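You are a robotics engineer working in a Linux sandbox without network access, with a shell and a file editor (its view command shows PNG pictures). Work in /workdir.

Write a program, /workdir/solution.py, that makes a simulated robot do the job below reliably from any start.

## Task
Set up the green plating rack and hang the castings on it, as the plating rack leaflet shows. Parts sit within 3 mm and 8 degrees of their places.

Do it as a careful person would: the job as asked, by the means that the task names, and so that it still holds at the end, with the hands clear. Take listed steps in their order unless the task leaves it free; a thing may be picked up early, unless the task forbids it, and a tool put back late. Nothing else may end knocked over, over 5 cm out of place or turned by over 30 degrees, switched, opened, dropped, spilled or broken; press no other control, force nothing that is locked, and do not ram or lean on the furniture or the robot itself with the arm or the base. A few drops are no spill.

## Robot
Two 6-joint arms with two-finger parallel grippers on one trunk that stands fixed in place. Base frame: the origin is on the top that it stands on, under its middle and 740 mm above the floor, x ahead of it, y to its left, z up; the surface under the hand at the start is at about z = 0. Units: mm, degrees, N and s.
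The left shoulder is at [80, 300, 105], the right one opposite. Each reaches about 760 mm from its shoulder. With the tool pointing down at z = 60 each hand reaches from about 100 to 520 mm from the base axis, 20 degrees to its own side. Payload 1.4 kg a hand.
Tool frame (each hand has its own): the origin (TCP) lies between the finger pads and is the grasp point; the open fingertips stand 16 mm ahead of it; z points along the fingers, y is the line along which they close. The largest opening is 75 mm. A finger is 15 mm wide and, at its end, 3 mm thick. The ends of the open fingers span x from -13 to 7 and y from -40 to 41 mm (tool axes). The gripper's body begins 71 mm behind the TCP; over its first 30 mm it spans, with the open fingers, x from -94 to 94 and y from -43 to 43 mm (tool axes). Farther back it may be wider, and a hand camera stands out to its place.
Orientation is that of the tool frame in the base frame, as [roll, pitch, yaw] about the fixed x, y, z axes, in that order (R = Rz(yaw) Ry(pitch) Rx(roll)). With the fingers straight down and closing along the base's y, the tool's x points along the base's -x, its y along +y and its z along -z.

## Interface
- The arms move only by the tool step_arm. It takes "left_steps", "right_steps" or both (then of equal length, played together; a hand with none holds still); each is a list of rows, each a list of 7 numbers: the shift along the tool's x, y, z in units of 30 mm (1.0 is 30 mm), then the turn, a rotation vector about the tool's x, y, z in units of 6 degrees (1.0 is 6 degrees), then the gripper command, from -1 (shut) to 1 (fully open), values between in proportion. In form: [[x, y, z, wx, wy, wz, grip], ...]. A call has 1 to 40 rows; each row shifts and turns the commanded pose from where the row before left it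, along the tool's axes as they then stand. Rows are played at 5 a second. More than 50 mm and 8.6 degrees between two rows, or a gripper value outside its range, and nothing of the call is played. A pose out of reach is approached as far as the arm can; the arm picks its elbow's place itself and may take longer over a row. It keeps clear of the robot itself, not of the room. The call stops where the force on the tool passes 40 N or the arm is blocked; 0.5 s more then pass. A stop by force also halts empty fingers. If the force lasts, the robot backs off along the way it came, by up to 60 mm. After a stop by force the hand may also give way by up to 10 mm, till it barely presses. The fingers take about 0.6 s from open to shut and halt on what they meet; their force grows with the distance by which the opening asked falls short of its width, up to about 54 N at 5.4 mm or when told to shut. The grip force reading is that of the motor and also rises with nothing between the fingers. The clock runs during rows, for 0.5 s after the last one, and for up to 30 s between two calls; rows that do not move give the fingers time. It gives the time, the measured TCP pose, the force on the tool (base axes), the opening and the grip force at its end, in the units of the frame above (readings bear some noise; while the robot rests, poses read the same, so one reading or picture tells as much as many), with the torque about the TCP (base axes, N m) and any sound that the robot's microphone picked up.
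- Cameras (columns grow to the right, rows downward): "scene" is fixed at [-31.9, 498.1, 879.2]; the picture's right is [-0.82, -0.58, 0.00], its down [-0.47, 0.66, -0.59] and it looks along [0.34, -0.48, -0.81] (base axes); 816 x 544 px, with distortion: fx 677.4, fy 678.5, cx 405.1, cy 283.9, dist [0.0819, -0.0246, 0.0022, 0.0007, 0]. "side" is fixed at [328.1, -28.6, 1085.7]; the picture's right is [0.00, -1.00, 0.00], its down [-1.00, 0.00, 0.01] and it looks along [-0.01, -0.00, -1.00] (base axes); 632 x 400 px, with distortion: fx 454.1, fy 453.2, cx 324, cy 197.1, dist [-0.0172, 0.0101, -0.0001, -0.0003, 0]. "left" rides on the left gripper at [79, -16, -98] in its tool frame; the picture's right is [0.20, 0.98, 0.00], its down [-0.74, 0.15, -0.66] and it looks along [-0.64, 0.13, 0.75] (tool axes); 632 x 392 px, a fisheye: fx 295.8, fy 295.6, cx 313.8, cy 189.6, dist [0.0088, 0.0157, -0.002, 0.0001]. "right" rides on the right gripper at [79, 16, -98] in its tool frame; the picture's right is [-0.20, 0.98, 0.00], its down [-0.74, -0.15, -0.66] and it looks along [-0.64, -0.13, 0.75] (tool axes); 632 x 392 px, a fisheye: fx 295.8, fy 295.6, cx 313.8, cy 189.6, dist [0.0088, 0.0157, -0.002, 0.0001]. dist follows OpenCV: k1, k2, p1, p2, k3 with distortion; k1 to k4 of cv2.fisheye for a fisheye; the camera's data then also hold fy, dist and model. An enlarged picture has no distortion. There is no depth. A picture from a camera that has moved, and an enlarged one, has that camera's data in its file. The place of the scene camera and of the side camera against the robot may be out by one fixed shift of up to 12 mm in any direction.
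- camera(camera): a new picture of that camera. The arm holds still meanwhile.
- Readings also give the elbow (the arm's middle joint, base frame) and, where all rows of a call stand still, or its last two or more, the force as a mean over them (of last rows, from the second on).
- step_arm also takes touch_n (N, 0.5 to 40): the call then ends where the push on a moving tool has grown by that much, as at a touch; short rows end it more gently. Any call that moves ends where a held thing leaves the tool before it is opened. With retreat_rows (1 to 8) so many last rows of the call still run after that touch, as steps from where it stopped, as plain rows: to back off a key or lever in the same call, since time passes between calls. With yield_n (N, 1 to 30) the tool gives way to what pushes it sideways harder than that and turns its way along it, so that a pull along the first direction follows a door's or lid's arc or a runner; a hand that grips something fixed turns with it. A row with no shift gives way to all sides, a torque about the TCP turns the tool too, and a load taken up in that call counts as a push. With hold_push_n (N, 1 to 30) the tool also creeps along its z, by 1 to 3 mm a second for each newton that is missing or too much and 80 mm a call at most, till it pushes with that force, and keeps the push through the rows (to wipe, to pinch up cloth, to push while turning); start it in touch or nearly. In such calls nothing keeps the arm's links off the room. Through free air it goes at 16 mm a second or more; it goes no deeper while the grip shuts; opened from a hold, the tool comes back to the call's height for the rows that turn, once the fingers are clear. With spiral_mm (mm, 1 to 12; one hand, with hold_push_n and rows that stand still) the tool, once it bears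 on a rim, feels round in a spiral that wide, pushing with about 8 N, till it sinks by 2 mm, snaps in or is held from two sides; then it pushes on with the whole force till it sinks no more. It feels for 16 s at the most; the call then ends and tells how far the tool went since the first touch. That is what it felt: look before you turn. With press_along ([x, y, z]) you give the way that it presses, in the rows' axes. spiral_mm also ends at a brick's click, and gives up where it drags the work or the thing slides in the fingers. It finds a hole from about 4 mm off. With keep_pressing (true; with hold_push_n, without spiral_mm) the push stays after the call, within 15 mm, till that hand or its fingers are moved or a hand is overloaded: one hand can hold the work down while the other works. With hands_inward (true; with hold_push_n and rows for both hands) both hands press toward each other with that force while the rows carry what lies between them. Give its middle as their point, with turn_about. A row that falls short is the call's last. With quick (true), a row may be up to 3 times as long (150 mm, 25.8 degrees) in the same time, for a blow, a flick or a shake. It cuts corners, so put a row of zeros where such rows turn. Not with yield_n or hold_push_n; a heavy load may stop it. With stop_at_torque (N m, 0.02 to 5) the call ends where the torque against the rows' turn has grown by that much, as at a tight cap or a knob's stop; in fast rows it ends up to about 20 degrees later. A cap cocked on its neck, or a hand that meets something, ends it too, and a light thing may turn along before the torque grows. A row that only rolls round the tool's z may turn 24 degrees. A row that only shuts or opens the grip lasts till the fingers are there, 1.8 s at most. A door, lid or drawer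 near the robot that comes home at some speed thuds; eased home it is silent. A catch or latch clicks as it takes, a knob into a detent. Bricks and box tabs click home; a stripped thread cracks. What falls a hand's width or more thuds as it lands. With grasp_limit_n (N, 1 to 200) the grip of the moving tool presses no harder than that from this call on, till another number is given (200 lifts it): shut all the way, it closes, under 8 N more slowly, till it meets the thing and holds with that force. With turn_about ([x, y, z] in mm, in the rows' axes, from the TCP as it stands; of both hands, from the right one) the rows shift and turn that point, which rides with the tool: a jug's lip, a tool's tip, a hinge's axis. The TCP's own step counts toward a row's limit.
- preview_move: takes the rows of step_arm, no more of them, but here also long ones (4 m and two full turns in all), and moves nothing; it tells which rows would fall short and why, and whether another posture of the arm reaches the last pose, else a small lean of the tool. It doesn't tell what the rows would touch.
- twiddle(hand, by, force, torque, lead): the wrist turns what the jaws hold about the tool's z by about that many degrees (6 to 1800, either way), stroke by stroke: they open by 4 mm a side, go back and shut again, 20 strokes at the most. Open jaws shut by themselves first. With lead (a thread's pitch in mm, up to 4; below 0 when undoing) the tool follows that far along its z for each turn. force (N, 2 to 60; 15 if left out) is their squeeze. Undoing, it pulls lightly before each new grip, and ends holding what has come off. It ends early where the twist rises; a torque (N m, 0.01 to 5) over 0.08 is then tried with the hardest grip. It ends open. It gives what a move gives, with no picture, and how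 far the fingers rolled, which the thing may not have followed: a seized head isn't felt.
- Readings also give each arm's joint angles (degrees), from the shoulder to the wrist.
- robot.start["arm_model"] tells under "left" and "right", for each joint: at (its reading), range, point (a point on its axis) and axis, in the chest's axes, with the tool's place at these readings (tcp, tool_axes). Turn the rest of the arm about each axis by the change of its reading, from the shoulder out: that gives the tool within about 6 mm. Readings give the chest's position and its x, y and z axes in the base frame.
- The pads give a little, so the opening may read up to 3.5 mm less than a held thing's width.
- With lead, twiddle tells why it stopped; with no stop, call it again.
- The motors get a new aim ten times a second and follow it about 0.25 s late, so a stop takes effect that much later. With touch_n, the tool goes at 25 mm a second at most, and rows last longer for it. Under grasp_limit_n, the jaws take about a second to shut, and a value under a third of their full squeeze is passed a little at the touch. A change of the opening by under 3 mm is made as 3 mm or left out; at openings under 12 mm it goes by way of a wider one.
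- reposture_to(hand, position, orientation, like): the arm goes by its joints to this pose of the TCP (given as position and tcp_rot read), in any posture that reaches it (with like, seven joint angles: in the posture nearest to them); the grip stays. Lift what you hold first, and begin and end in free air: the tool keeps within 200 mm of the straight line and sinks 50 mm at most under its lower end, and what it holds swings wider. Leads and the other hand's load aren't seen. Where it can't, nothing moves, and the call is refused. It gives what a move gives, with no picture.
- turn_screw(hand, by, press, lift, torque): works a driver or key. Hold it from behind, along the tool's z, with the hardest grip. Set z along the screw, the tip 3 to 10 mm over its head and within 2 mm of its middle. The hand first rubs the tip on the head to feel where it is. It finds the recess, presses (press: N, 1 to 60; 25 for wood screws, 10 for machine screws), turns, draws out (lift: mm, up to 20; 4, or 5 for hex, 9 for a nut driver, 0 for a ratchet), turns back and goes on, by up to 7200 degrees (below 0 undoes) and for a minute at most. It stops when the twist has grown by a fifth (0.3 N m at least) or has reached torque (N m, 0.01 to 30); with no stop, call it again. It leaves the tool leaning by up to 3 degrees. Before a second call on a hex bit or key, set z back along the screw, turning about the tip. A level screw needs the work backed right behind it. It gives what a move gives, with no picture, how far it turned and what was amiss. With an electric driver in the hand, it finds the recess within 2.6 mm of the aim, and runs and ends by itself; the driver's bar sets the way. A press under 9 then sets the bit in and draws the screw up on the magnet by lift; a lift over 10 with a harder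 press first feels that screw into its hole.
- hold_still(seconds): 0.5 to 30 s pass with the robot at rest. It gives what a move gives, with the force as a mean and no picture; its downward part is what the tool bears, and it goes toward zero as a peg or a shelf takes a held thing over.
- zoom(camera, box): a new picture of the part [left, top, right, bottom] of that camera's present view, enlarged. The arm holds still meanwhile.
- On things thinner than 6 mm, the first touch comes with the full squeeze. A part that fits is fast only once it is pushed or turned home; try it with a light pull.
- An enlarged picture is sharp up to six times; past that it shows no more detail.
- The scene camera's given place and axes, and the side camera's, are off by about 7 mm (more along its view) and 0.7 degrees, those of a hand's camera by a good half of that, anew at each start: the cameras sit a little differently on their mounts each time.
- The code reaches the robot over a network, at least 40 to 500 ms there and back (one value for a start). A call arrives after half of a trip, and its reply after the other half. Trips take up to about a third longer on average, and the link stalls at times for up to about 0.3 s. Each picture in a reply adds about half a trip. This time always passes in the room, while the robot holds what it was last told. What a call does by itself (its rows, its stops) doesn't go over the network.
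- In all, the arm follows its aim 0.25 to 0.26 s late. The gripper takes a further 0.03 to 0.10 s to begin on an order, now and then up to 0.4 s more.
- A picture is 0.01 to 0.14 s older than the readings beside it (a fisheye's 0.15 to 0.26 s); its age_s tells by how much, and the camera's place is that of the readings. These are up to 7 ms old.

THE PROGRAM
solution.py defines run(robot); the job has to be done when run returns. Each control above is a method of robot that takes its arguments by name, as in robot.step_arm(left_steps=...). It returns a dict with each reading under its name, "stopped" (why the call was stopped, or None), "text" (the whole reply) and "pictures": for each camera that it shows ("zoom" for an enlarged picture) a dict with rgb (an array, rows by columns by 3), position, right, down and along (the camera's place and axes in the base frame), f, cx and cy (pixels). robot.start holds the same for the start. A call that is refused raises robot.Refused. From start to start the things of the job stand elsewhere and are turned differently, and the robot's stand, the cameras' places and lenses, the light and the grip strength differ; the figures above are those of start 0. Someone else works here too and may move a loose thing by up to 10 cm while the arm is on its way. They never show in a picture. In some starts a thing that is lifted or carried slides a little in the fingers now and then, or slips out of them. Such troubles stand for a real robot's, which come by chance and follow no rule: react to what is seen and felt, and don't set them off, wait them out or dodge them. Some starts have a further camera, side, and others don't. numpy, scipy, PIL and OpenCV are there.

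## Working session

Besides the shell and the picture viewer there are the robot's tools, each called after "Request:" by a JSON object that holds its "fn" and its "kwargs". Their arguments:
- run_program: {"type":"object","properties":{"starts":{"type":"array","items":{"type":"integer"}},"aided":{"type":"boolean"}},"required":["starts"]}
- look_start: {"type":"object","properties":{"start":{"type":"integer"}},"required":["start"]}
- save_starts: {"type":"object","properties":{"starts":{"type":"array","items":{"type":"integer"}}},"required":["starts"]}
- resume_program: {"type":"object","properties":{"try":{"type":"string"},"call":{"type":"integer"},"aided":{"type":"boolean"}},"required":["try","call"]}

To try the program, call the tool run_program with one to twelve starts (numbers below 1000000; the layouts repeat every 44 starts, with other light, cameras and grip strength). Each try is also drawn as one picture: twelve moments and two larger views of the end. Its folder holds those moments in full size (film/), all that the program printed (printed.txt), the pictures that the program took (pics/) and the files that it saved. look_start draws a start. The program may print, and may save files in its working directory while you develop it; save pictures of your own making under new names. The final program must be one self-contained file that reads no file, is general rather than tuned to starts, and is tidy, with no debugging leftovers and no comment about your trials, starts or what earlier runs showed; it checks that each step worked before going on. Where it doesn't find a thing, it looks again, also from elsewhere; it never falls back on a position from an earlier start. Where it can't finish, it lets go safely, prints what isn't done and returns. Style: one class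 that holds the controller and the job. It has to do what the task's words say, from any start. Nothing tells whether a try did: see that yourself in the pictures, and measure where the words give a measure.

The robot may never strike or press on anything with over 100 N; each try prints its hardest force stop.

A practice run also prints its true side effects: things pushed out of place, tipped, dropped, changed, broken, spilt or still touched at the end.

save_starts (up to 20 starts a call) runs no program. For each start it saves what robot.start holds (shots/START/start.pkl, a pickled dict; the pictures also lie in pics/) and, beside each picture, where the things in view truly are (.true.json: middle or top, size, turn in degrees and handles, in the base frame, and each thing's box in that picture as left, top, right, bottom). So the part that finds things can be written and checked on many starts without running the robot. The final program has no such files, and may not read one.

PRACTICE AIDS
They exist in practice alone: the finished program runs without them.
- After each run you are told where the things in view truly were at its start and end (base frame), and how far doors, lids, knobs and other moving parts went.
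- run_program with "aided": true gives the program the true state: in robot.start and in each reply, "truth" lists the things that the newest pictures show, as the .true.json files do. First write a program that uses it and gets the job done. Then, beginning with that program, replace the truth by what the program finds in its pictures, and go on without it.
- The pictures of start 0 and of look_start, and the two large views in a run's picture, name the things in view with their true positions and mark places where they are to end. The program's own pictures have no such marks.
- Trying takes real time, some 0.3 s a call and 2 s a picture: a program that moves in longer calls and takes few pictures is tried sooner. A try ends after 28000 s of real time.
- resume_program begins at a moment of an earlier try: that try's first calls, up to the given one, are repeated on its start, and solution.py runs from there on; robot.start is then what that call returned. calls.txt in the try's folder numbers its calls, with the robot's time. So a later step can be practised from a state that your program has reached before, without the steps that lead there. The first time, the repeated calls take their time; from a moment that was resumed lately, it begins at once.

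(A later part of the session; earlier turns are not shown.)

View /workdir/shots/3/pics/000_scene.png

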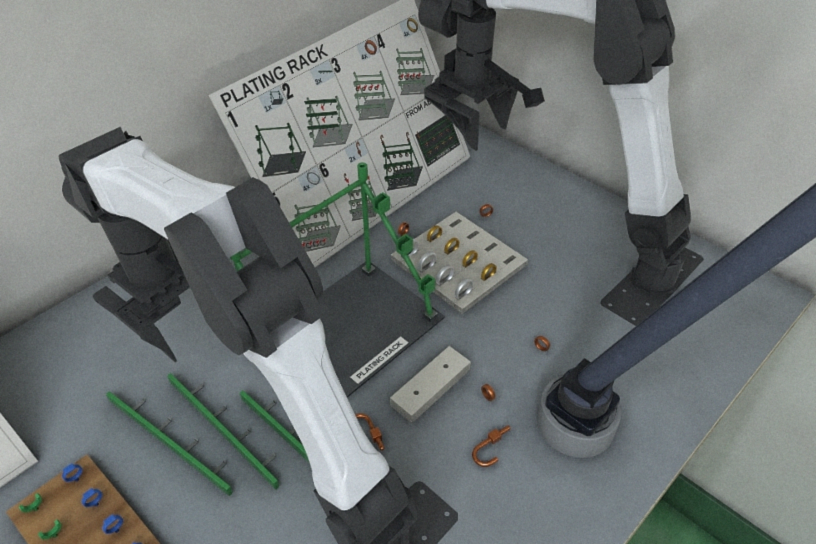

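```bash
cd /workdir && ./lg.sh 19.3 | sed -n '70,200p' | grep -v "fit#" | cut -c1-260 | head -30; sed -n '55,75p' runs/019_start3/calls.txt | cut -c1-200
```

```text
[55] plan bar
[55] -> left [232 278 9.] grasp [0 62 13 120 120 -15.] via False 3.0
[55] pick left bar 
[55] travel right
[56] text step_arm ['the right forearm leant on something, up to 15 N', 'stops so far: 1', 'stopped in row 12 (right hand): the arm was blocked (forearm on something outside); the commanded pose is now the measured one']
[56] !! travel the right arm stopped: stopped in row 12 (right hand): the arm was blocked (forearm on something outside); the commanded pose is now the measured one
[56] !! pick the right arm stopped: stopped in row 12 (right hand): the arm was blocked (forearm on something outside); the commanded pose is now the measured one
[56] recover
[56] plan bar
[56] -> left [232 278 9.] grasp [0 59 14 126 126 -2.] via False 3.7
[56] pick left bar 
[56] travel right
[57] text reposture_to ['stops so far: 1']
[58] text step_arm ['stops so far: 2, the hardest at 43 N', 'stopped in row 14 (right hand): the force on the tool passed its limit at 43 N (the readings are from after the stop); the commanded pose is now the measured one']
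[58] !! travel the right arm stopped: stopped in row 14 (right hand): the force on the tool passed its limit at 43 N (the readings are from after the stop); the commanded pose is now the measured one
[58] !! pick the right arm stopped: stopped in row 14 (right hand): the force on the tool passed its limit at 43 N (the readings are from after the stop); the commanded pose is now the measured one
[58] recover
[58] plan bar
[58] -> left [232 278 9.] grasp [0 64 13 114 114 -24.] via False 3.8
[58] pick left bar 
[58] travel right
[59] text reposture_to ['stops so far: 2, the hardest at 43 N']
[60] text step_arm ['stops so far: 3, the hardest at 44 N', 'stopped in row 11 (right hand): the force on the tool passed its limit at 44 N (the readings are from after the stop); the commanded pose is now the measured one']
[60] !! travel the right arm stopped: stopped in row 11 (right hand): the force on the tool passed its limit at 44 N (the readings are from after the stop); the commanded pose is now the measured one
[60] !! pick the right arm stopped: stopped in row 11 (right hand): the force on the tool passed its limit at 44 N (the readings are from after the stop); the commanded pose is now the measured one
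[60] recover
[60] plan bar
[60] -> left [326 331 9.] grasp [0 62 13 120 120 -15.] via False 3.9
[60] pick left bar 
[60] travel right
55 111.5 s zoom
56 115.1 s step_arm
57 116.2 s reposture_to
58 119.6 s step_arm
59 120.7 s reposture_to
60 123.6 s step_arm
61 124.7 s reposture_to
62 126.8 s step_arm
63 127.9 s reposture_to
64 129.9 s step_arm
65 131.0 s reposture_to
66 133.1 s step_arm
67 134.2 s reposture_to
68 136.2 s step_arm
69 137.3 s reposture_to
70 139.3 s step_arm
71 140.4 s reposture_to
72 142.4 s step_arm
73 143.5 s reposture_to
74 145.6 s step_arm
75 146.7 s reposture_to
```

```bash
cd /workdir && cat > x.py <<'E'
from v import *
D=load('19.3')
dr=[m for m in D['mv'] if m[0]=='drive']
for m in dr[14:24]: print(m[1],m[2].round(),'->',m[4].round().tolist(),m[6].round())
j=job(D)
for a in j.arms: print(a.name,a.q.round(),chain(a.side,a.q)[:,:3,3].round().tolist())
E
python3 x.py; python3 v.py r19.3 s600 map v21
```

```text
right [ 23. -18. 100.  70. -34. -67.] -> [[14.0, -25.0, 110.0, 80.0, 0.0, 0.0]] [ 14. -25. 110.  80.   0.   0.]
left [  6. -25. 110.  80.   0.   0.] -> [[75.0, -25.0, 110.0, 80.0, 0.0, 0.0]] [ 75. -25. 110.  80.  -1.  -0.]
right [ 14. -25. 110.  80.   0.   0.] -> [[0.0, -25.0, 110.0, 80.0, 0.0, 0.0]] [  0. -25. 110.  80.  -0.   0.]
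left [ 75. -25. 110.  80.  -0.  -0.] -> [[7.0, -25.0, 110.0, 80.0, 0.0, 0.0]] [  5. -25. 110.  80.   0.   0.]
left [  5. -25. 110.  80.   0.   0.] [[60.0, 300.0, 105.0], [80.0, 302.0, 105.0], [-31.0, 291.0, 344.0], [207.0, 314.0, 425.0], [226.0, 316.0, 354.0], [226.0, 316.0, 354.0], [227.0, 315.0, 182.0]]
right [-43. -36.  89.  90. -10.  17.] [[60.0, -300.0, 105.0], [75.0, -314.0, 105.0], [-41.0, -208.0, 317.0], [77.0, -315.0, 513.0], [110.0, -346.0, 454.0], [110.0, -346.0, 454.0], [185.0, -359.0, 300.0]]
```

View /workdir/m.png

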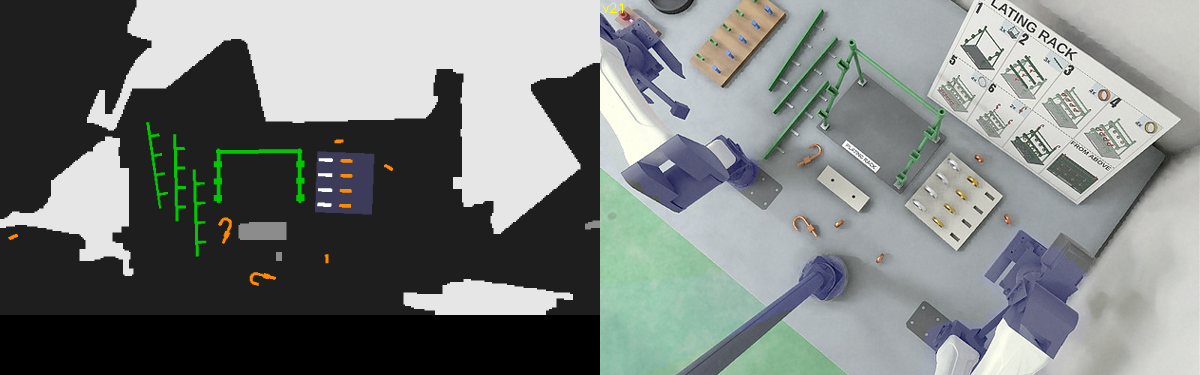

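```bash
cd /workdir && cat > x.py <<'E'
import cv2,numpy as np,json,os
ims=[]
for s in range(32):
    im=cv2.imread(f'shots/{s}/pics/000_scene.png');J=json.load(open(f'shots/{s}/pics/000_scene.json'))
    im=cv2.resize(im,(264,176),interpolation=cv2.INTER_AREA);cv2.putText(im,f"{s} {np.round(J['position']).astype(int).tolist()}{'S' if os.path.exists(f'shots/{s}/pics/000_side.png') else ''}",(2,12),0,.4,(0,0,255));ims.append(im)
ims+=[ims[0]*0]*4
cv2.imwrite('m.png',np.vstack([np.hstack(ims[i:i+6]) for i in range(0,36,6)]))
E
python3 x.py
```

```text
(no output)
```

View /workdir/m.png

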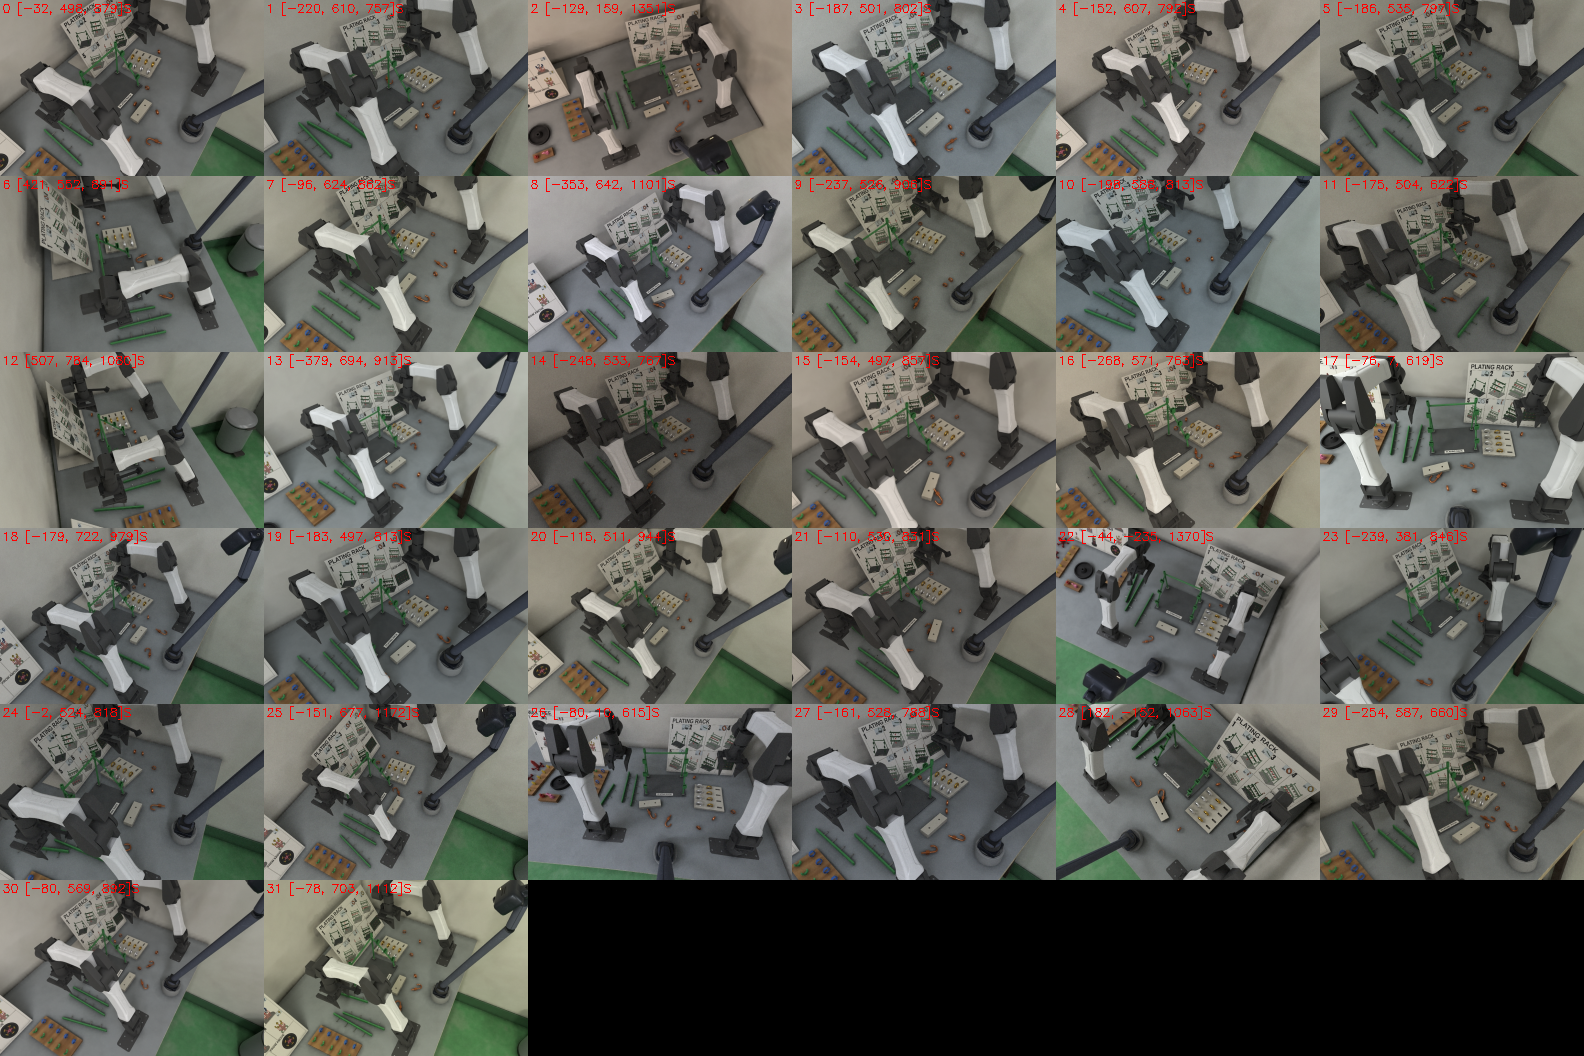

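```bash
cd /workdir && ./sm.sh 19.2 150 | cut -c1-5000
```

```text
[40] survey ; [86] bar [-.1 .6 -.5] [.8 .9] yaw -0 TRUE [-.1 1 -.1 0 .] ; [89] text step_arm ["left hand out of reach, approached as far as the arm can: row 6 (row 6: the arm would meet the robot's body; short by 6.0 mm and  ; [89] !! pick the left arm stopped: a row fell short ; [99] !! travel out of reach of the left arm ; [99] !! seat_part out of reach of the left arm ; [99] set_down left ; [130] bar [-.4 1.5 1.4] [2.2 .4] yaw -0 TRUE [-.1 1 -.1 0 .] ; [132] !! pick the bar is not where it was ; [133] survey ; [150] !! pick the bar is not where it was ; [151] survey ; [170] !! pick the bar is not where it was ; [171] survey ; [189] !! pick the bar is not where it was ; [190] survey ; [205] -> left [406 366 9.] via (([305., 365., 9.]), 90) 11.4 ; [215] set_down left ; [224] text step_arm ["left hand out of reach, approached as far as the arm can: row 9 (row 9: the arm would meet the robot's body; short by 1.0 mm and ; [224] !! travel the left arm stopped: a row fell short ; [224] !! pick the left arm stopped: a row fell short ; [234] !! pick the fingers missed the medium ; [236] survey ; [258] !! travel out of reach of the left arm ; [258] !! pick out of reach of the left arm ; [260] text step_arm ['stops so far: 1, the hardest at 40 N', 'stopped in row 2 (right hand): the force on the tool passed its limit at 40 N (the readi ; [260] !! travel the right arm stopped: stopped in row 2 (right hand): the force on the tool passed its limit at 40 N (the readings are from after the  ; [260] !! pick the right arm stopped: stopped in row 2 (right hand): the force on the tool passed its limit at 40 N (the readings are from after the st ; [261] text reposture_to ['stops so far: 1, the hardest at 40 N'] ; [262] text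 step_arm ['stops so far: 1, the hardest at 40 N'] ; [264] text step_arm ['stops so far: 1, the hardest at 40 N'] ; [266] text step_arm ['stops so far: 1, the hardest at 40 N'] ; [267] text step_arm ['stops so far: 1, the hardest at 40 N'] ; [268] text step_arm ['stops so far: 1, the hardest at 40 N'] ; [269] text step_arm ['stops so far: 1, the hardest at 40 N'] ; [270] text step_arm ['stops so far: 1, the hardest at 40 N'] ; [271] text step_arm ['stops so far: 1, the hardest at 40 N'] ; [273] text step_arm ['stops so far: 1, the hardest at 40 N'] ; [274] text step_arm ['stops so far: 1, the hardest at 40 N'] ; [277] text step_arm ['stops so far: 1, the hardest at 40 N'] ; [278] text step_arm ['stops so far: 1, the hardest at 40 N'] ; [279] text step_arm ['stops so far: 1, the hardest at 40 N'] ; [280] text step_arm ['stops so far: 1, the hardest at 40 N'] ; [281] text step_arm ['stops so far: 1, the hardest at 40 N'] ; [282] text step_arm ['stops so far: 1, the hardest at 40 N'] ; [284] medium [-.7 .8 .8] [1.3 1.6] yaw -0 TRUE [.4 1 .4 0 17.] ; [285] text step_arm ['stops so far: 1, the hardest at 40 N'] ; [286] text step_arm ['stops so far: 1, the hardest at 40 N'] ; [286] !! travel out of reach of the left arm ; [286] !! pick out of reach of the left arm ; [287] text step_arm ['stops so far: 1, the hardest at 40 N'] ; [288] text step_arm ['stops so far: 1, the hardest at 40 N'] ; [290] text step_arm ['stops so far: 1, the hardest at 40 N'] ; [292] text step_arm ['stops so far: 1, the hardest at 40 N'] ; [293] text step_arm ['stops so far: 1, the hardest at 40 N'] ; [294] text step_arm ['stops so far: 1, the hardest at 40 N'] ; [295] text step_arm ['stops so far: 1, the hardest at 40 N'] ; [296] text step_arm ['stops so far: 1, the hardest at 40 N'] ; [298] text step_arm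 ['stops so far: 1, the hardest at 40 N'] ; [299] text step_arm ['stops so far: 1, the hardest at 40 N'] ; [302] text step_arm ['stops so far: 1, the hardest at 40 N'] ; [303] text step_arm ['stops so far: 1, the hardest at 40 N'] ; [304] text step_arm ['stops so far: 1, the hardest at 40 N'] ; [305] text step_arm ['stops so far: 1, the hardest at 40 N'] ; [307] medium [2.2 .5 -.1] [2.3 2.7] yaw -1 TRUE [2.4 0 -.6 0 3.] ; [308] text step_arm ['stops so far: 1, the hardest at 40 N'] ; [310] text step_arm ['stops so far: 1, the hardest at 40 N'] ; [312] text step_arm ['stops so far: 1, the hardest at 40 N'] ; [313] text step_arm ['stops so far: 1, the hardest at 40 N'] ; [314] text step_arm ['stops so far: 1, the hardest at 40 N'] ; [315] text step_arm ['stops so far: 1, the hardest at 40 N'] ; [316] text step_arm ['stops so far: 1, the hardest at 40 N'] ; [317] text step_arm ['stops so far: 1, the hardest at 40 N'] ; [319] text step_arm ['stops so far: 1, the hardest at 40 N'] ; [320] text step_arm ['stops so far: 1, the hardest at 40 N'] ; [323] text step_arm ['stops so far: 1, the hardest at 40 N'] ; [324] text step_arm ['stops so far: 1, the hardest at 40 N'] ; [325] text step_arm ['stops so far: 1, the hardest at 40 N'] ; [327] medium [2.8 .2 -.2] [2.8 2.3] yaw -0 TRUE [3.4 0 -.6 0 3.] ; [327] take_out medium ; [328] text step_arm ['stops so far: 1, the hardest at 40 N'] ; [329] text step_arm ['stops so far: 1, the hardest at 40 N'] ;
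```

```bash
cd /workdir && cat > lg.sh <<'E'
#!/bin/bash
# compact log of a run
grep -vE "text [a-z_]+ \['stops so far[^']*'\]$" /workdir/runs/$(printf %03d ${1%.*})_start$([[ $1 == *.* ]] && echo ${1#*.} || echo '*')/log.txt | sed -E "s/'stops so far[^']*', //; s/; the commanded pose is now the measured one//; s/ \(the readings are from after the stop\)//; s/hand out of reach, approached as far as the arm can//; s/\[ +/[/g; s/ +\]/]/g; s/ +/ /g; s/([ \[-])0\./\1./g; s/([0-9])\. /\1 /g; s/-?\. /0 /g; s/ [0-9]+s\/[0-9]+\]/]/; s/ v[0-9]+(left|right)//; s/sight_//; s/ sc / /; s/text step_arm/text/"
E
./w.sh 19.2 55 133 190 | grep -v "fit#.* rack green"
```

```text
[55] fit#48 identify ring v35side .35 n62 [261.8 628 11.8 3.7]
[55] fit#49 identify hook v35side .19 n59 [258.3 627.5 6.8 83.1]
[56] fit#50 identify ring v36side .13 n77 [405.6 782.8 12.2 165.3]
[56] fit#51 identify hook v36side .30 n88 [404.2 776.2 6.7 93.8]
[57] fit#52 identify ring v37side .33 n98 [103.7 -56.5 11.5 7.7]
[57] fit#53 identify hook v37side .98 n161 [104.1 -59.1 6.4 -167.5]
[58] fit#54 identify ring v38side .40 n96 [183.9 -150.1 11.9 69.6]
[58] fit#55 identify hook v38side .90 n163 [179.8 -146.8 6.4 63.9]
[58] plan bar
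[58] -> left [315 212 9.] grasp [0 62 13 120 120 -15.] via False 3.9
[58] pick left bar 
[58] travel right
[59] travel left
[61] fit#56 part bar .87 n118 [312.8 204.3 8 86.8]
[61] fit#57 refit prongs .58 n107 [.4 3.18 .69 -.31 -.2 .07]
[63] fit#58 part bar .51 n175 [308.7 203.8 8.3 86.6]
[65] settle 1 [-1.3 .1 -.5 0 -.3 -.1] -> [-.9 -.3 -.7 .2 -.1 .3] F [-.8, -.5, .6]
[66] grip 0 4.9
[68] fit#59 held bar .96 n57 [.11 3.23 -.1 1.57 .67 .18]
[68] seat_part left bar
[68] travel right
[69] travel left
[72] fit#61 held bar .96 n49 [-.26 .81 -.91 .93 .21 .01]
[75] fit#64 held bar .95 n43 [-.01 .06 .16 .07 .06 .04]
[75] fit#65 refit prongs .76 n86 [-.47 -1.8 .7 -1.13 0 -.44]
[75] fit#66 refit bar 1.00 n83 [.38 1.87 .97 .3 1.35 .34]
[77] settle 2 [-2.3 2.5 -1.3 .2 1.8 -.1] -> [.6 .6 -.2 0 .1 .1] F [-.6, .3, .3]
[78] settle 0 [-.6 1.6 -2 .4 -.1 -.] -> [-.6 1.6 -2 .4 -.1 -.] F [2.8, -1.2, 1.2]
[82] fit#69 held bar .96 n25 [.02 -.09 .55 -1.11 -.11 -.05]
[82] fit#70 refit prongs .73 n83 [1.08 -2.68 -2.67 .06 .05 .25]
[82] fit#71 refit bar 1.00 n69 [-.71 3.09 2.5 .35 .1 -.03]
[82] held_miss [.3 1.5 2 -1.2 .1 .2] F [-1.2, 1.6, 1.4]
[83] grip 20.0 20.0
[84] inspect left bar
[86] fit#74 at_rack bar 1.00 n104 [-.66 .12 -.4 1.8 .09 -.19]
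[86] fit#75 refit prongs .61 n83 [.2 -.4 -1.29 -.29 .14 -.12]
[86] fit#76 refit bar 1.00 n69 [.07 -.57 -.82 .09 .39 -.04]
[86] MISS bar [-.1 .6 -.5] [.8 .9] yaw -0 TRUE [-.1 1 -.1 0 .]
[86] plan bar
[86] -> left [335 275 9.] grasp [0 64 13 114 114 -24.] via False 4.9
[86] pick left bar 
[86] travel left
[88] fit#77 part bar .56 n147 [330.6 268.6 8.5 88.3]
[88] fit#78 refit prongs .52 n137 [.28 .42 -3.57 1.24 -.41 .13]
[89] text ["left : row 6 (row 6: the arm would meet the robot's body; short by 6.0 mm and .0 degrees)"]
[89] !! pick the left arm stopped: a row fell short
[89] recover
[91] plan bar
[91] -> left [330 269 5.] grasp [0 62 13 120 120 -15.] via False 6.4
[91] pick left bar 
[91] travel left
[93] fit#79 part bar .66 n163 [330.1 268.5 4.8 88.]
[93] fit#80 refit prongs .70 n101 [-.33 .56 2.28 -.57 -.25 .02]
[95] fit#81 part bar .55 n148 [329.5 267.2 6.9 87.9]
[95] fit#82 refit prongs .85 n67 [-.24 .47 -.14 .57 -.73 -.01]
[96] settle 0 [-.6 .6 -.6 -.1 -.1 -.3] -> [-.6 .6 -.6 -.1 -.1 -.3] F [.0, 1.6, 1.7]
[97] grip 0 4.9
[99] fit#83 held bar .96 n55 [.7 -.81 -.85 -.11 -.54 .22]
[99] seat_part left bar
[99] travel left
[99] !! travel out of reach of the left arm
[99] !! seat_part out of reach of the left arm
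[99] recover
[99] set_down left
[99] travel left
[103] settle 0 [-.2 .7 .5 .2 -.1 -.1] -> [-.2 .7 .5 .2 -.1 -.1] F [1.8, -.1, 2.5]
[104] grip 20.0 20.0
[105] plan bar
[105] -> left [170 6 9.] grasp [0 64 13 114 114 -24.] via False 3.2
[105] pick left bar 
[105] travel left
[107] fit#84 part bar .98 n185 [170.9 6.9 9.5 .3]
[107] fit#85 refit prongs .78 n110 [.55 -.39 .69 -.93 -.02 .01]
[109] fit#86 part bar .98 n137 [169.9 6.4 10 .1]
[109] fit#87 refit prongs .85 n73 [.47 -1.23 -.31 -.54 .11 .05]
[110] settle 0 [-.9 .8 -.4 -.3 .1 .1] -> [-.9 .8 -.4 -.3 .1 .1] F [-.4, -.2, 1.5]
[111] grip 0 4.9
[113] fit#88 held bar .96 n54 [.09 1.96 .2 1.22 .45 .08]
[113] seat_part left bar
[113] travel left
[115] fit#90 held bar 1.00 n47 [-.24 1.01 -.74 .79 .24 .06]
[118] fit#93 held bar .98 n47 [.07 .24 .32 -.08 .05 .06]
[118] fit#94 refit prongs .80 n81 [-.49 .26 1.24 -.41 .08 -.14]
[118] fit#95 refit bar .00 n0 [0 0 0 0 0 .]
[121] settle 3 [-1.6 2.8 -.1 .6 .2 -.3] -> [-.7 .3 -.4 -.1 .2 .] F [-1.6, .4, -.7]
[122] settle 0 [-.1 2.2 -1.1 .5 -.2 .1] -> [-.1 2.2 -1.1 .5 -.2 .1] F [4.5, -2.4, .8]
[126] fit#98 held bar .95 n19 [.06 0 .35 -.12 0 -.]
[126] fit#99 refit prongs .79 n90 [-.3 .22 -.28 .34 -.08 -.09]
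[126] fit#100 refit bar .00 n0 [0 0 0 0 0 .]
[126] held_miss [-.3 1.5 1.3 0 0 -.1] F [-.6, .1, .1]
[127] grip 20.0 20.0
[128] inspect left bar
[130] fit#103 at_rack bar 1.00 n91 [-.15 0 -.06 .45 -.04 -.12]
[130] fit#104 refit prongs .51 n84 [.03 .03 .16 -.07 -.06 .05]
[130] fit#105 refit bar .00 n0 [0 0 0 0 0 .]
[130] MISS bar [-.4 1.5 1.4] [2.2 .4] yaw -0 TRUE [-.1 1 -.1 0 .]
[130] plan bar
[130] -> left [406 366 9.] grasp [0 38 11 101 101 -42.] via False 13.3
[130] pick left bar 
[130] travel left
[132] fit#106 part bar .42 n193 [405.7 360.8 9 74.8]
[132] !! pick the bar is not where it was
[132] recover
[133] survey
[133] travel left
```

```bash
cd /workdir && ./w.sh 19.2 215 330 170 | grep -v "fit#.* rack green" | grep -vE "identify|find_tray" | cut -c1-150 | head -120
```

```text
[215] fit#234 held bar .94 n62 [-.19 .16 .93 2.36 1.1 .37]
[215] set_down left
[215] travel left
[221] settle 3 [2.5 -1.3 2.8 -.1 -.4 -.3] -> [2.4 -.1 2.4 0 -.8 .1] F [5.3, -.8, 6.3]
[222] grip 20.0 20.0
[223] plan bar
[223] -> left [307 365 11.] grasp [0 38 11 101 101 -42.] via False 8.2
[223] pick left bar 
[223] travel left
[224] text ["left : row 9 (row 9: the arm would meet the robot's body; short by 1.0 mm and 4.0 degrees)"]
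[224] !! travel the left arm stopped: a row fell short
[224] !! pick the left arm stopped: a row fell short
[224] recover
[224] plan medium hoop
[224] -> left [277 -196 21.] grasp [-8 0 9 0 135 .] via False 8.4
[224] pick left medium hoop 
[224] travel right
[225] travel left
[229] fit#235 part medium hoop .56 n102 [274.8 -203.4 26.1 -3.1]
[231] fit#236 part medium hoop .55 n91 [272.7 -203.5 27.3 -2.5]
[233] settle 1 [-2.6 -1.1 -.9 .5 .2 -.5] -> [-.9 .2 .3 .5 1.5 .8] F [-.5, .2, -.8]
[234] grip 0 .0
[234] !! pick the fingers missed the medium hoop
[234] recover
[235] grip 44.0 44.5
[236] survey
[236] travel left
[238] travel right
[252] travel left
[253] travel right
[257] plan medium hoop
[257] -> left [316 -198 21.] grasp [-8 0 9 0 135 .] via False 9.2
[257] pick left medium hoop 
[257] travel right
[258] travel left
[258] !! travel out of reach of the left arm
[258] !! pick out of reach of the left arm
[258] recover
[258] plan medium hoop
[258] -> right [277 -196 21.] grasp [-8 0 9 0 135 .] via False 11.5
[258] pick right medium hoop 
[258] travel left
[259] travel right
[260] text ['stopped in row 2 (right hand): the force on the tool passed its limit at 40 N']
[260] !! travel the right arm stopped: stopped in row 2 (right hand): the force on the tool passed its limit at 40 N
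[260] !! pick the right arm stopped: stopped in row 2 (right hand): the force on the tool passed its limit at 40 N
[260] recover
[260] plan medium hoop
[260] -> right [316 -198 21.] grasp [-8 0 9 0 135 .] via False 11.8
[260] pick right medium hoop 
[260] travel right
[263] fit#267 part medium hoop .77 n78 [311.4 -200.2 19.1 -2.3]
[265] fit#268 part medium hoop .68 n40 [311.7 -200.3 19.1 -.4]
[267] settle 1 [-.8 1.9 -1 -.4 0 .2] -> [0 1 -.2 -.1 .1 -.3] F [-1.1, .1, .5]
[268] grip 0 28.7
[269] seat_part right medium hoop
[269] travel left
[270] travel right
[272] fit#270 held medium hoop .84 n135 [.02 -.09 -.33 .12 -3.59 .41]
[273] settle 0 [-1.8 .2 -1.3 -.3 .1 .2] -> [-1.8 .2 -1.3 -.3 .1 .2] F [-2.6, -5.0, -3.2]
[276] fit#276 held medium hoop .75 n122 [-.42 -.01 .12 1.31 .77 .22]
[277] settle 1 [-3.3 .9 -1.6 1 .8 .9] -> [-1.4 .6 -.2 1 .2 .5] F [.0, -.5, .3]
[280] settle 2 [.5 .1 1.4 .6 .2 -.2] -> [-.9 .7 .8 .6 .7 .7] F [-.8, .0, -.4]
[280] held_miss [-.9 1.3 1.5 .6 .9 .4] F [-.8, .0, -.4]
[281] grip 44.0 43.7
[282] inspect right medium hoop
[284] fit#282 at_rack medium hoop .88 n163 [.25 -.24 -.99 -.12 -2.48 -.28]
[284] MISS medium hoop [-.7 .8 .8] [1.3 1.6] yaw -0 TRUE [.4 1 .4 0 17.]
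[284] plan medium hoop
[284] -> left [277 -196 21.] grasp [-7 0 10 0 141 .] via False 7.7
[284] pick left medium hoop 
[284] travel right
[286] travel left
[286] !! travel out of reach of the left arm
[286] !! pick out of reach of the left arm
[286] recover
[286] plan medium hoop
[286] -> right [277 -196 21.] grasp [-7 0 10 0 141 .] via False 9.1
[286] pick right medium hoop 
[286] travel left
[287] travel right
[289] fit#283 part medium hoop .72 n105 [273.6 -197.8 19.7 -2.6]
[291] fit#284 part medium hoop .77 n94 [273.2 -197.5 19.8 -1.8]
[292] settle 0 [-.6 1 0 -.3 -.1 .1] -> [-.6 1 0 -.3 -.1 .1] F [.9, -.3, 2.4]
[293] grip 0 28.7
[294] seat_part right medium hoop
[294] travel left
[295] travel right
[297] fit#286 held medium hoop .88 n119 [-1.37 -.03 -.13 1.76 .53 -.48]
[298] settle 0 [-2.1 1.9 .2 .3 .3 .1] -> [-2.1 1.9 .2 .3 .3 .1] F [-2.4, -5.1, -1.4]
[301] fit#290 held medium hoop .82 n120 [-.2 -.06 -.04 .64 -.36 .36]
[301] fit#291 refit medium hoop .93 n60 [-.83 .06 .43 -.31 -.13 -.3]
[302] settle 1 [-2.2 2.9 1 .3 -.6 .4] -> [0 .9 .7 .6 -.3 -.1] F [.6, .6, -.3]
[303] settle 0 [-.6 -.5 -.9 -.1 0 .1] -> [-.6 -.5 -.9 -.1 0 .1] F [-.1, .5, 1.8]
[303] held_miss [-.6 -.5 .1 -.1 0 .1] F [-.1, .5, 1.8]
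[304] grip 44.0 43.7
[305] inspect right medium hoop
[307] fit#294 at_rack medium hoop .88 n158 [2.5 .98 -.24 -.16 -4.11 -.74]
[307] fit#295 refit medium hoop .88 n102 [.28 -.01 -.01 -.08 1.54 -.15]
[307] MISS medium hoop [2.2 .5 -.1] [2.3 2.7] yaw -1 TRUE [2.4 0 -.6 0 3.]
[307] plan medium hoop
[307] -> right [356 -200 21.] grasp [-8 0 9 0 135 .] via False 9.4
[307] pick right medium hoop 
[307] travel right
[309] fit#296 part medium hoop .75 n84 [352.9 -204.9 17.8 -.4]
[311] fit#297 part medium hoop .73 n88 [352.4 -204.5 18.1 .3]
[313] settle 1 [-.7 1.8 .4 -.2 -.5 .1] -> [-1.1 .5 .6 .1 -.5 -.2] F [.2, -.9, -1.0]
[314] grip 0 28.7
[315] seat_part right medium hoop
[315] travel left
[316] travel right
[318] fit#299 held medium hoop .83 n127 [.49 .07 .03 .76 -3.35 -.42]
[319] settle 0 [-1.2 .7 -.1 .2 0 -.] -> [-1.2 .7 -.1 .2 0 -.] F [-2.0, -3.4, -1.5]
[322] fit#302 held medium hoop .63 n122 [.51 -.04 -.29 -.59 .11 -.25]
[322] fit#303 held medium hoop .65 n145 [-.53 -.04 .36 -.17 -.82 2.68]
[322] fit#304 held medium hoop .64 n114 [-.55 .11 .27 -.53 8.12 -1.63]
[322] fit#305 held medium hoop .68 n122 [-1.03 .11 -.35 -1.85 -1.76 -1.12]
[322] fit#306 refit medium hoop .98 n42 [.43 -.06 .29 -.15 1.27 -1.31]
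[322] settle 0 [-.4 1.1 .5 -.8 1.4 -1.1] -> [-.4 1.1 .5 -.8 1.4 -1.1] F [-2.7, -4.4, -1.5]
[323] settle 0 [0 -.3 -1 -.4 .2 -.] -> [0 -.3 -1 -.4 .2 -.] F [1.7, 4.1, 1.3]
```

```bash
cd /workdir && ./lg.sh 19.4 | grep -E "MISS|!! (pick|seat_part|set_down|inspect|turn_hook|take_out)|text|via \(" | sed -E 's/ F \[.*//; s/MISS //; s/ hoop//; s/grasp.*via/via/; s/!! [a-z_]+ //; s/ degrees//; s/the arm would meet//' | grep -v "a row fell short" | cut -c1-110 | awk '{printf "%s ; ",$0}' | cut -c1-4500
```

```text
[70] the bar is not where it was ; [94] text ["left : row 12 (row 12:  the robot's body; short by 8.0 mm and 1.0)"] ; [96] text ["left : row 1 (row 1:  the robot's body; short by 3.0 mm and .0)"] ; [98] text ["left : row 2 (row 2:  the robot's body; short by 15.0 mm and 2.0)"] ; [100] text ["left : row 2 (row 2:  the robot's body; short by 5.0 mm and .0)"] ; [102] text ["left : row 2 (row 2:  the robot's body; short by 11.0 mm and 3.0)"] ; [104] text ["left : row 1 (row 1:  the robot's body; short by 4.0 mm and 1.0)"] ; [107] the bar is not where it was ; [155] bar [-.4 0 .3] [.5 1.6] yaw 0 TRUE [-.1 .5 -.1 0 .] ; [156] text ["left : row 17 (row 17:  the robot's body; short by 6.0 mm and 2.0)"] ; [158] text ["left : row 2 (row 2:  the robot's body; short by 7.0 mm and 3.0)"] ; [160] text ["left : row 2 (row 2:  the robot's body; short by 7.0 mm and 3.0)"] ; [162] text ["left : row 2 (row 2:  the robot's body; short by 7.0 mm and 3.0)"] ; [164] text ["left : row 2 (row 2:  the robot's body; short by 7.0 mm and 3.0)"] ; [166] text ["left : row 2 (row 2:  the robot's body; short by 6.0 mm and 2.0)"] ; [169] text ['the right forearm leant on something, up to 25 N', 'stopped in row 13 (right hand): the arm was b ; [169] the right arm stopped: stopped in row 13 (right hand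): the arm was blocked (forearm on something outside ; [193] medium [1.2 1 .5] [1.6 3.1] yaw -3 TRUE [2 .6 .4 -3 19.] ; [194] text ['the right forearm leant on something, up to 6 N', 'stops so far: 1'] ; [196] text ['the right forearm leant on something, up to 28 N', 'stops so far: 1'] ; [198] text ['the right forearm leant on something, up to 12 N', 'stops so far: 1'] ; [199] text ['the right forearm leant on something, up to 17 N', 'stops so far: 1'] ; [200] text ['the right forearm leant on something, up to 19 N', 'stops so far: 1'] ; [201] text ['the right forearm leant on something, up to 21 N', 'stops so far: 1'] ; [202] text ['the right forearm leant on something, up to 23 N', 'stops so far: 1'] ; [203] text ['the right forearm leant on something, up to 11 N', 'stops so far: 1'] ; [204] text ['the right forearm leant on something, up to 23 N', 'stops so far: 1'] ; [205] text ['the right forearm leant on something, up to 24 N', 'stops so far: 1'] ; [206] text ['the right forearm leant on something, up to 23 N', 'stops so far: 1'] ; [222] medium [.3 .9 .5] [1.1 1.7] yaw -2 TRUE [.9 1.5 .4 -1 .] ; [223] text ["left : row 7 (row 7:  the robot's body; short by 6.0 mm and 1.0)", 'stops so far: 1'] ; [254] text ["right : row 8 (row 8:  the robot's body; short by 10.0 mm and 2.0)", 'the right upper arm leant o ; [255] text reposture_to ['the right upper arm leant on something, up to 12 N', 'stops so far: 1'] ; [276] medium [1.7 .7 -.2] [1.8 2.9] yaw -1 TRUE [1.8 .5 -.6 -1 2.] ; [351] medium [-1.1 .9 .4] [1.5 5.3] yaw -4 TRUE [-1.3 .5 -.6 -4 15.] ; [355] text ["left : row 6 (row 6:  the robot's body; short by 5.0 mm and .0)", 'stops so far: 1'] ; [360] text ["left : row 5 (row 5:  the robot's body; short by 5.0 mm and .0)", 'stops so far: 1'] ; [390] hook [.7 .3 1.3] [1.5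 20.] yaw 20  ; [403] hook [.8 -.1 1.1] [1.4 2.3] yaw -0  ; [485] the hook does not go into its seat ; [485] no room to set the hook down ; [485] no room to set the hook down ; [485] no room to set the hook down ; [485] no room to set the hook down ; [516] hook [.8 0 1.4] [1.6 9.8] yaw 10  ; [533] hook [1.6 -.7 -.8] [2 2.6] yaw -2  ; 
```

```bash
cd /workdir && cat > t2.py <<'E'
NOSIDE=False
def main(j):
    import re
    for arm in j.arms:
        j.get_in_step(arm);j.drive(arm,[arm.q+[0,-22,0,0,0,0],PARKED-[0,0,15,0,0,0],PARKED])
    rng=np.random.default_rng(1);out=[]
    def rows(arm,qs):
        P=[chain(arm.side,q)[-1] for q in [arm.aim]+list(qs)]
        return [[*map(float,twist(inv(a)@b)/[30,30,30,6,6,6]),float(g)] for a,b in zip(P,P[1:])]
    def goal(side,lo,hi):
        while 1:
            T=frame(*rng.uniform(lo,hi)*[1,side,1],rz=rng.uniform(-180,180))@frame(ry=180-rng.uniform(-20,70))
            q=angles_for(side,T)
            if leeway(q)>2: return q
    for n in range(900):
        g=rng.choice([-.4,.2]);mode=n%3;k=int(n%2);arm=j.arms[k];oth=j.arms[1-k];qo=oth.aim
        if mode==0: qg=goal(arm.side,[90,130,15],[300,400,120])
        elif mode==1: qg=goal(arm.side,[10,-90,15],[170,160,120])
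        else: qg=goal(arm.side,[150,-200,15],[400,50,230]);qo=PARKED+[-oth.side*rng.uniform(10,60),rng.uniform(0,45),rng.uniform(-25,20),rng.uniform(-35,0),rng.uniform(-30,30),rng.uniform(-90,90)]
        mid=np.r_[qg[0]*(mode!=2),np.clip(qg[1]-20,-25,40),np.clip(qg[2]-25,60,110),np.clip(qg[3],20,70),qg[4:]*.7]
        qs=list(np.linspace(arm.aim,mid,7)[1:])+list(np.linspace(mid,qg,35)[1:])
        kw={arm.name+'_steps':rows(arm,qs)}
        if mode==2: kw[oth.name+'_steps']=rows(oth,list(np.linspace(oth.aim,qo,7)[1:])+[qo]*34)
        try: t=j.robot.r.preview_move(**kw)['text']
        except j.robot.Refused as e: t='REF '+str(e)
        out.append((mode,arm.side,np.array(qs),qo,g,t))
    pickle.dump(out,open('probe.pkl','wb'))
E
./mk.sh t2.py
```

```text
1842 solution.py
```

Request:
{"fn": "run_program", "kwargs": {"starts": [0]}}

```text
start 0: the program ran to its end; ended at 67 s after 904 calls; force stops 0; side effects: none; picture: runs/020_start0/film.png
truly, at the start (base frame, mm): plating rack frame middle [393.0, 29.0, 108.0], turned -92.0 degrees; pronged bar middle [368.0, 214.0, 9.0], turned -4.0 degrees; pronged bar middle [418.0, 280.0, 9.0], turned 1.0 degrees; pronged bar middle [398.0, 354.0, 9.0], turned -5.0 degrees; cast ring middle [273.0, -87.0, 12.0], turned 178.0 degrees; cast ring middle [163.0, 4.0, 12.0], turned -35.0 degrees; cast ring middle [355.0, -337.0, 12.0], turned 143.0 degrees; cast ring middle [269.0, 26.0, 12.0], turned 91.0 degrees; cast medium hoop middle [329.0, -228.0, 20.0], turned -83.0 degrees; cast medium hoop middle [368.0, -223.0, 20.0], turned -83.0 degrees; cast medium hoop middle [408.0, -218.0, 20.0], turned -83.0 degrees; cast medium hoop middle [448.0, -213.0, 20.0], turned -83.0 degrees;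 cast large hoop middle [322.0, -172.0, 23.0], turned -83.0 degrees; cast large hoop middle [361.0, -167.0, 23.0], turned -83.0 degrees; cast large hoop middle [401.0, -162.0, 23.0], turned -83.0 degrees; cast large hoop middle [441.0, -157.0, 23.0], turned -83.0 degrees
truly, at the end (base frame, mm): plating rack frame middle [393.0, 29.0, 108.0], turned -92.0 degrees; pronged bar middle [368.0, 214.0, 9.0], turned -4.0 degrees; pronged bar middle [418.0, 280.0, 9.0], turned 1.0 degrees; pronged bar middle [398.0, 354.0, 9.0], turned -5.0 degrees; cast ring middle [273.0, -87.0, 12.0], turned 178.0 degrees; cast ring middle [163.0, 4.0, 12.0], turned -35.0 degrees; cast ring middle [355.0, -337.0, 12.0], turned 143.0 degrees; cast ring middle [269.0, 26.0, 12.0], turned 91.0 degrees; cast medium hoop middle [329.0, -228.0, 20.0], turned -83.0 degrees; cast medium hoop middle [368.0, -223.0, 20.0], turned -83.0 degrees; cast medium hoop middle [408.0, -218.0, 20.0], turned -83.0 degrees; cast medium hoop middle [448.0, -213.0, 20.0], turned -83.0 degrees; cast large hoop middle [322.0, -172.0, 23.0], turned -83.0 degrees; cast large hoop middle [361.0, -167.0, 23.0], turned -83.0 degrees; cast large hoop middle [401.0, -162.0, 23.0], turned -83.0 degrees; cast large hoop middle [441.0, -157.0, 23.0], turned -83.0 degrees
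```

```bash
cd /workdir && cat > x.py <<'E'
from dv import *
import re,collections
P=pickle.load(open('runs/020_start0/probe.pkl','rb'))
print([p[5][:330] for p in P if 'meet' in p[5]][:2])
print(collections.Counter((p[0],tuple(sorted(set(re.findall(r"meet (.*?)[;)]",p[5]))))) for p in P))
E
python3 x.py
```

```text
["left hand would fall short: row 34, 35, 36, 37, 38, 39, 40 (row 34: the arm would meet the robot's body; short by 8.0 mm and 1.0 degrees; no clear posture reaches the last pose from here)", "left hand would fall short: row 36, 37, 38, 39, 40 (row 36: the arm would meet the robot's body; short by 5.0 mm and 1.0 degrees; no clear posture reaches the last pose from here)"]
Counter({(0, ()): 210, (1, ()): 183, (2, ()): 156, (2, ('the other arm',)): 141, (1, ("the robot's body",)): 117, (0, ("the robot's body",)): 90, (2, ("the robot's body",)): 2, (2, ('the other arm', "the robot's body")): 1})
```

```bash
cd /workdir && cat > x.py <<'E'
from dv import *
import re,collections
P=pickle.load(open('runs/020_start0/probe.pkl','rb'))
def bg(a,b):
    d=cdist(a[:,:3],b[:,:3])-a[:,3:]-b[:,3];i,k=np.unravel_index(d.argmin(),d.shape);return d[i,k],i,k
def hb(side,q,op):
    F=chain(side,q);h=hand_balls(side,round(op));return np.c_[apply(F[-1],h[:,:3]),h[:,3]],link_balls(F),h
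R={0:[],1:[],2:[]};free={0:[],1:[],2:[]}
for mode,side,qs,qo,g,t in P:
    m=re.search(r"(\w+) hand would fall short: row (\d+).*?meet (.*?);",t);op=37.5*(1+g)
    if m and (m[1]=='left')!=(side>0): continue
    r=int(m[2])-1 if m else 39
    if r<7: continue
    q=(qs[r]+qs[r-1])/2 if m else qs[r];H,Lk,h=hb(side,q,op)
    if mode==0: d,i,k=bg(H,Lk[:10])
    elif mode==1: d,i,k=bg(np.vstack([H,Lk[10:]]),MAST)
    else:
        H2,L2,_=hb(-side,qo,op);d,i,k=bg(np.vstack([H,Lk]),np.vstack([H2,L2]));k=k-len(H2) if k>=len(H2) else -1-(h[k,3]<15)
    (R if m else free)[mode].append((d,*(h[i] if i<len(h) else [999,0,0,i-len(h)]),k,q[3],q[2]))
for m in R:
    a=np.array(R[m]);f=np.array(free[m]);print(m,len(a),np.percentile(a[:,0],[0,5,25,50,75,95,100]).round(),'free',np.percentile(f[:,0],[0,2,5,10,25]).round())
    grp=collections.defaultdict(list)
    for x in a: grp[('link' if x[1]==999 else 'cam' if x[1]>0 and x[3]<-100 else 'finger' if x[4]<15 else 'body' if x[3]==-74 else 'wrist',int(x[5]) if m<2 else min(int(x[5]),0))].append(x[0])
    print('  ',{k:(len(v),*np.percentile(v,[0,50,100]).round().astype(int).tolist()) for k,v in sorted(grp.items())})
E
python3 x.py
```

```text
0 90 [-29. -20. -13.  -0.  11.  25.  36.] free [-19. -13.  -3.   7.  21.]
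   {('body', 2): (10, -2, 13, 36), ('cam', 2): (22, -16, -11, 25), ('cam', 4): (8, -21, -17, -12), ('cam', 5): (6, -29, -24, -15), ('cam', 6): (1, -16, -16, -16), ('finger', 2): (43, -16, 4, 36)}
1 96 [-73. -59. -44. -26.  -4.  77. 134.] free [-56. -36. -24. -10.   6.]
   {('body', 4): (1, -13, -13, -13), ('body', 5): (3, -30, -2, 14), ('body', 6): (6, -20, -7, 119), ('body', 7): (5, -47, -35, -7), ('body', 8): (2, -39, -37, -36), ('body', 9): (5, -48, -44, -12), ('body', 10): (3, -43, -39, -22), ('body', 11): (1, -41, -41, -41), ('cam', 6): (1, -24, -24, -24), ('cam', 7): (1, -46, -46, -46), ('cam', 8): (1, -30, -30, -30), ('cam', 11): (2, -28, -27, -27), ('finger', 1): (1, 51, 51, 51), ('finger', 3): (3, -2, 15, 49), ('finger', 4): (2, -10, 32, 74), ('finger', 5): (7, -18, 3, 79), ('finger', 6): (7, -30, -17, 120), ('finger', 7): (7, -36, 3, 134), ('finger', 8): (3, -10, 34, 72), ('finger', 9): (1, 58, 58, 58), ('finger', 10): (1, -33, -33, -33), ('link', 7): (1, 94, 94, 94), ('link', 8): (3, -50, -23, -8), ('link', 10): (3, -24, -12, -7), ('link', 11): (4, -71, -66, 13), ('link', 12): (5, -73, -48, -44), ('link', 13): (4, -58, -46, -41), ('link', 14): (2, -48, -47, -46), ('wrist', 8): (3, -58, -53, -51), ('wrist', 10): (3, -52, -43, -38), ('wrist', 11): (1, -45, -45, -45), ('wrist', 12): (3, -57, -46, -38), ('wrist', 13): (1, -60, -60, -60)}
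2 142 [-37. -23.  -7.   6.  24.  47. 143.] free [-40. -27. -21.  -7.  17.]
   {('body', -2): (7, -21, 6, 25), ('body', -1): (4, -25, -3, 56), ('body', 0): (10, 13, 43, 59), ('cam', -2): (6, -24, -11, 12), ('cam', -1): (8, -32, -8, 21), ('cam', 0): (8, -22, 34, 41), ('finger', -2): (3, 12, 43, 143), ('finger', -1): (11, -23, -7, 32), ('finger', 0): (25, -13, 13, 59), ('link', -2): (24, -18, 0, 33), ('link', -1): (16, -24, 10, 32), ('link', 0): (10, -15, 8, 42), ('wrist', -2): (7, -27, 4, 25), ('wrist', -1): (2, -37, -3, 30), ('wrist', 0): (1, 11, 11, 11)}
```

```bash
cd /workdir && cat > x.py <<'E'
from dv import *
import re,collections
from scipy.optimize import least_squares
P=pickle.load(open('runs/020_start0/probe.pkl','rb'))
B=[];Fr=[]
for mode,side,qs,qo,g,t in P:
    if mode==2: continue
    m=re.search(r"(\w+) hand would fall short: row (\d+).*?meet (.*?);",t)
    if 'short' in t and not m: continue
    r=int(m[2])-1 if m else 40
    if r<7: continue
    if m: B.append((side,(qs[r]+qs[r-1])/2,g,mode))
    Fr+=[(side,q,g,mode) for q in qs[6:r-1][::-4]]
import matplotlib
E
python3 x.py 2>&1 | tail -1; cat >> x.py <<'E'
E
sed -i 's/^import matplotlib$//' x.py; cat >> x.py <<'E'
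im=np.full((560,1500,3),255,np.uint8)
def draw(o,p,c): cv2.circle(im,(int(o[0]+1.2*p[0]),int(o[1]-1.2*p[1])),2,c,-1)
for side,q,g,mode in B:
    F=chain(side,q);T=F[-1];s=apply(inv(T),F[1][:3,3]);f=apply(inv(T),F[0][:3,3]*[1,1,.3])
    if mode==0:
        c=(0,0,255) if side>0 else (255,0,0)
        draw((300,200),[s[0],s[2]],c);draw((800,280),[s[0],s[1]*side],c)
        t=apply(inv(F[0]),T[:3,3]);draw((1100,300),[np.hypot(t[0],t[1]),t[2]],c)
for h in hand_balls(1,40):
    cv2.circle(im,(int(300+1.2*h[0]),int(200-1.2*h[2])),int(1.2*h[3]),(150,150,150));cv2.circle(im,(int(800+1.2*h[0]),int(280-1.2*h[1])),int(1.2*h[3]),(150,150,150))
cv2.imwrite('m.png',im);print(len(B),len(Fr))
E
python3 x.py
```

```text
ModuleNotFoundError: No module named 'matplotlib'
186 4690
```

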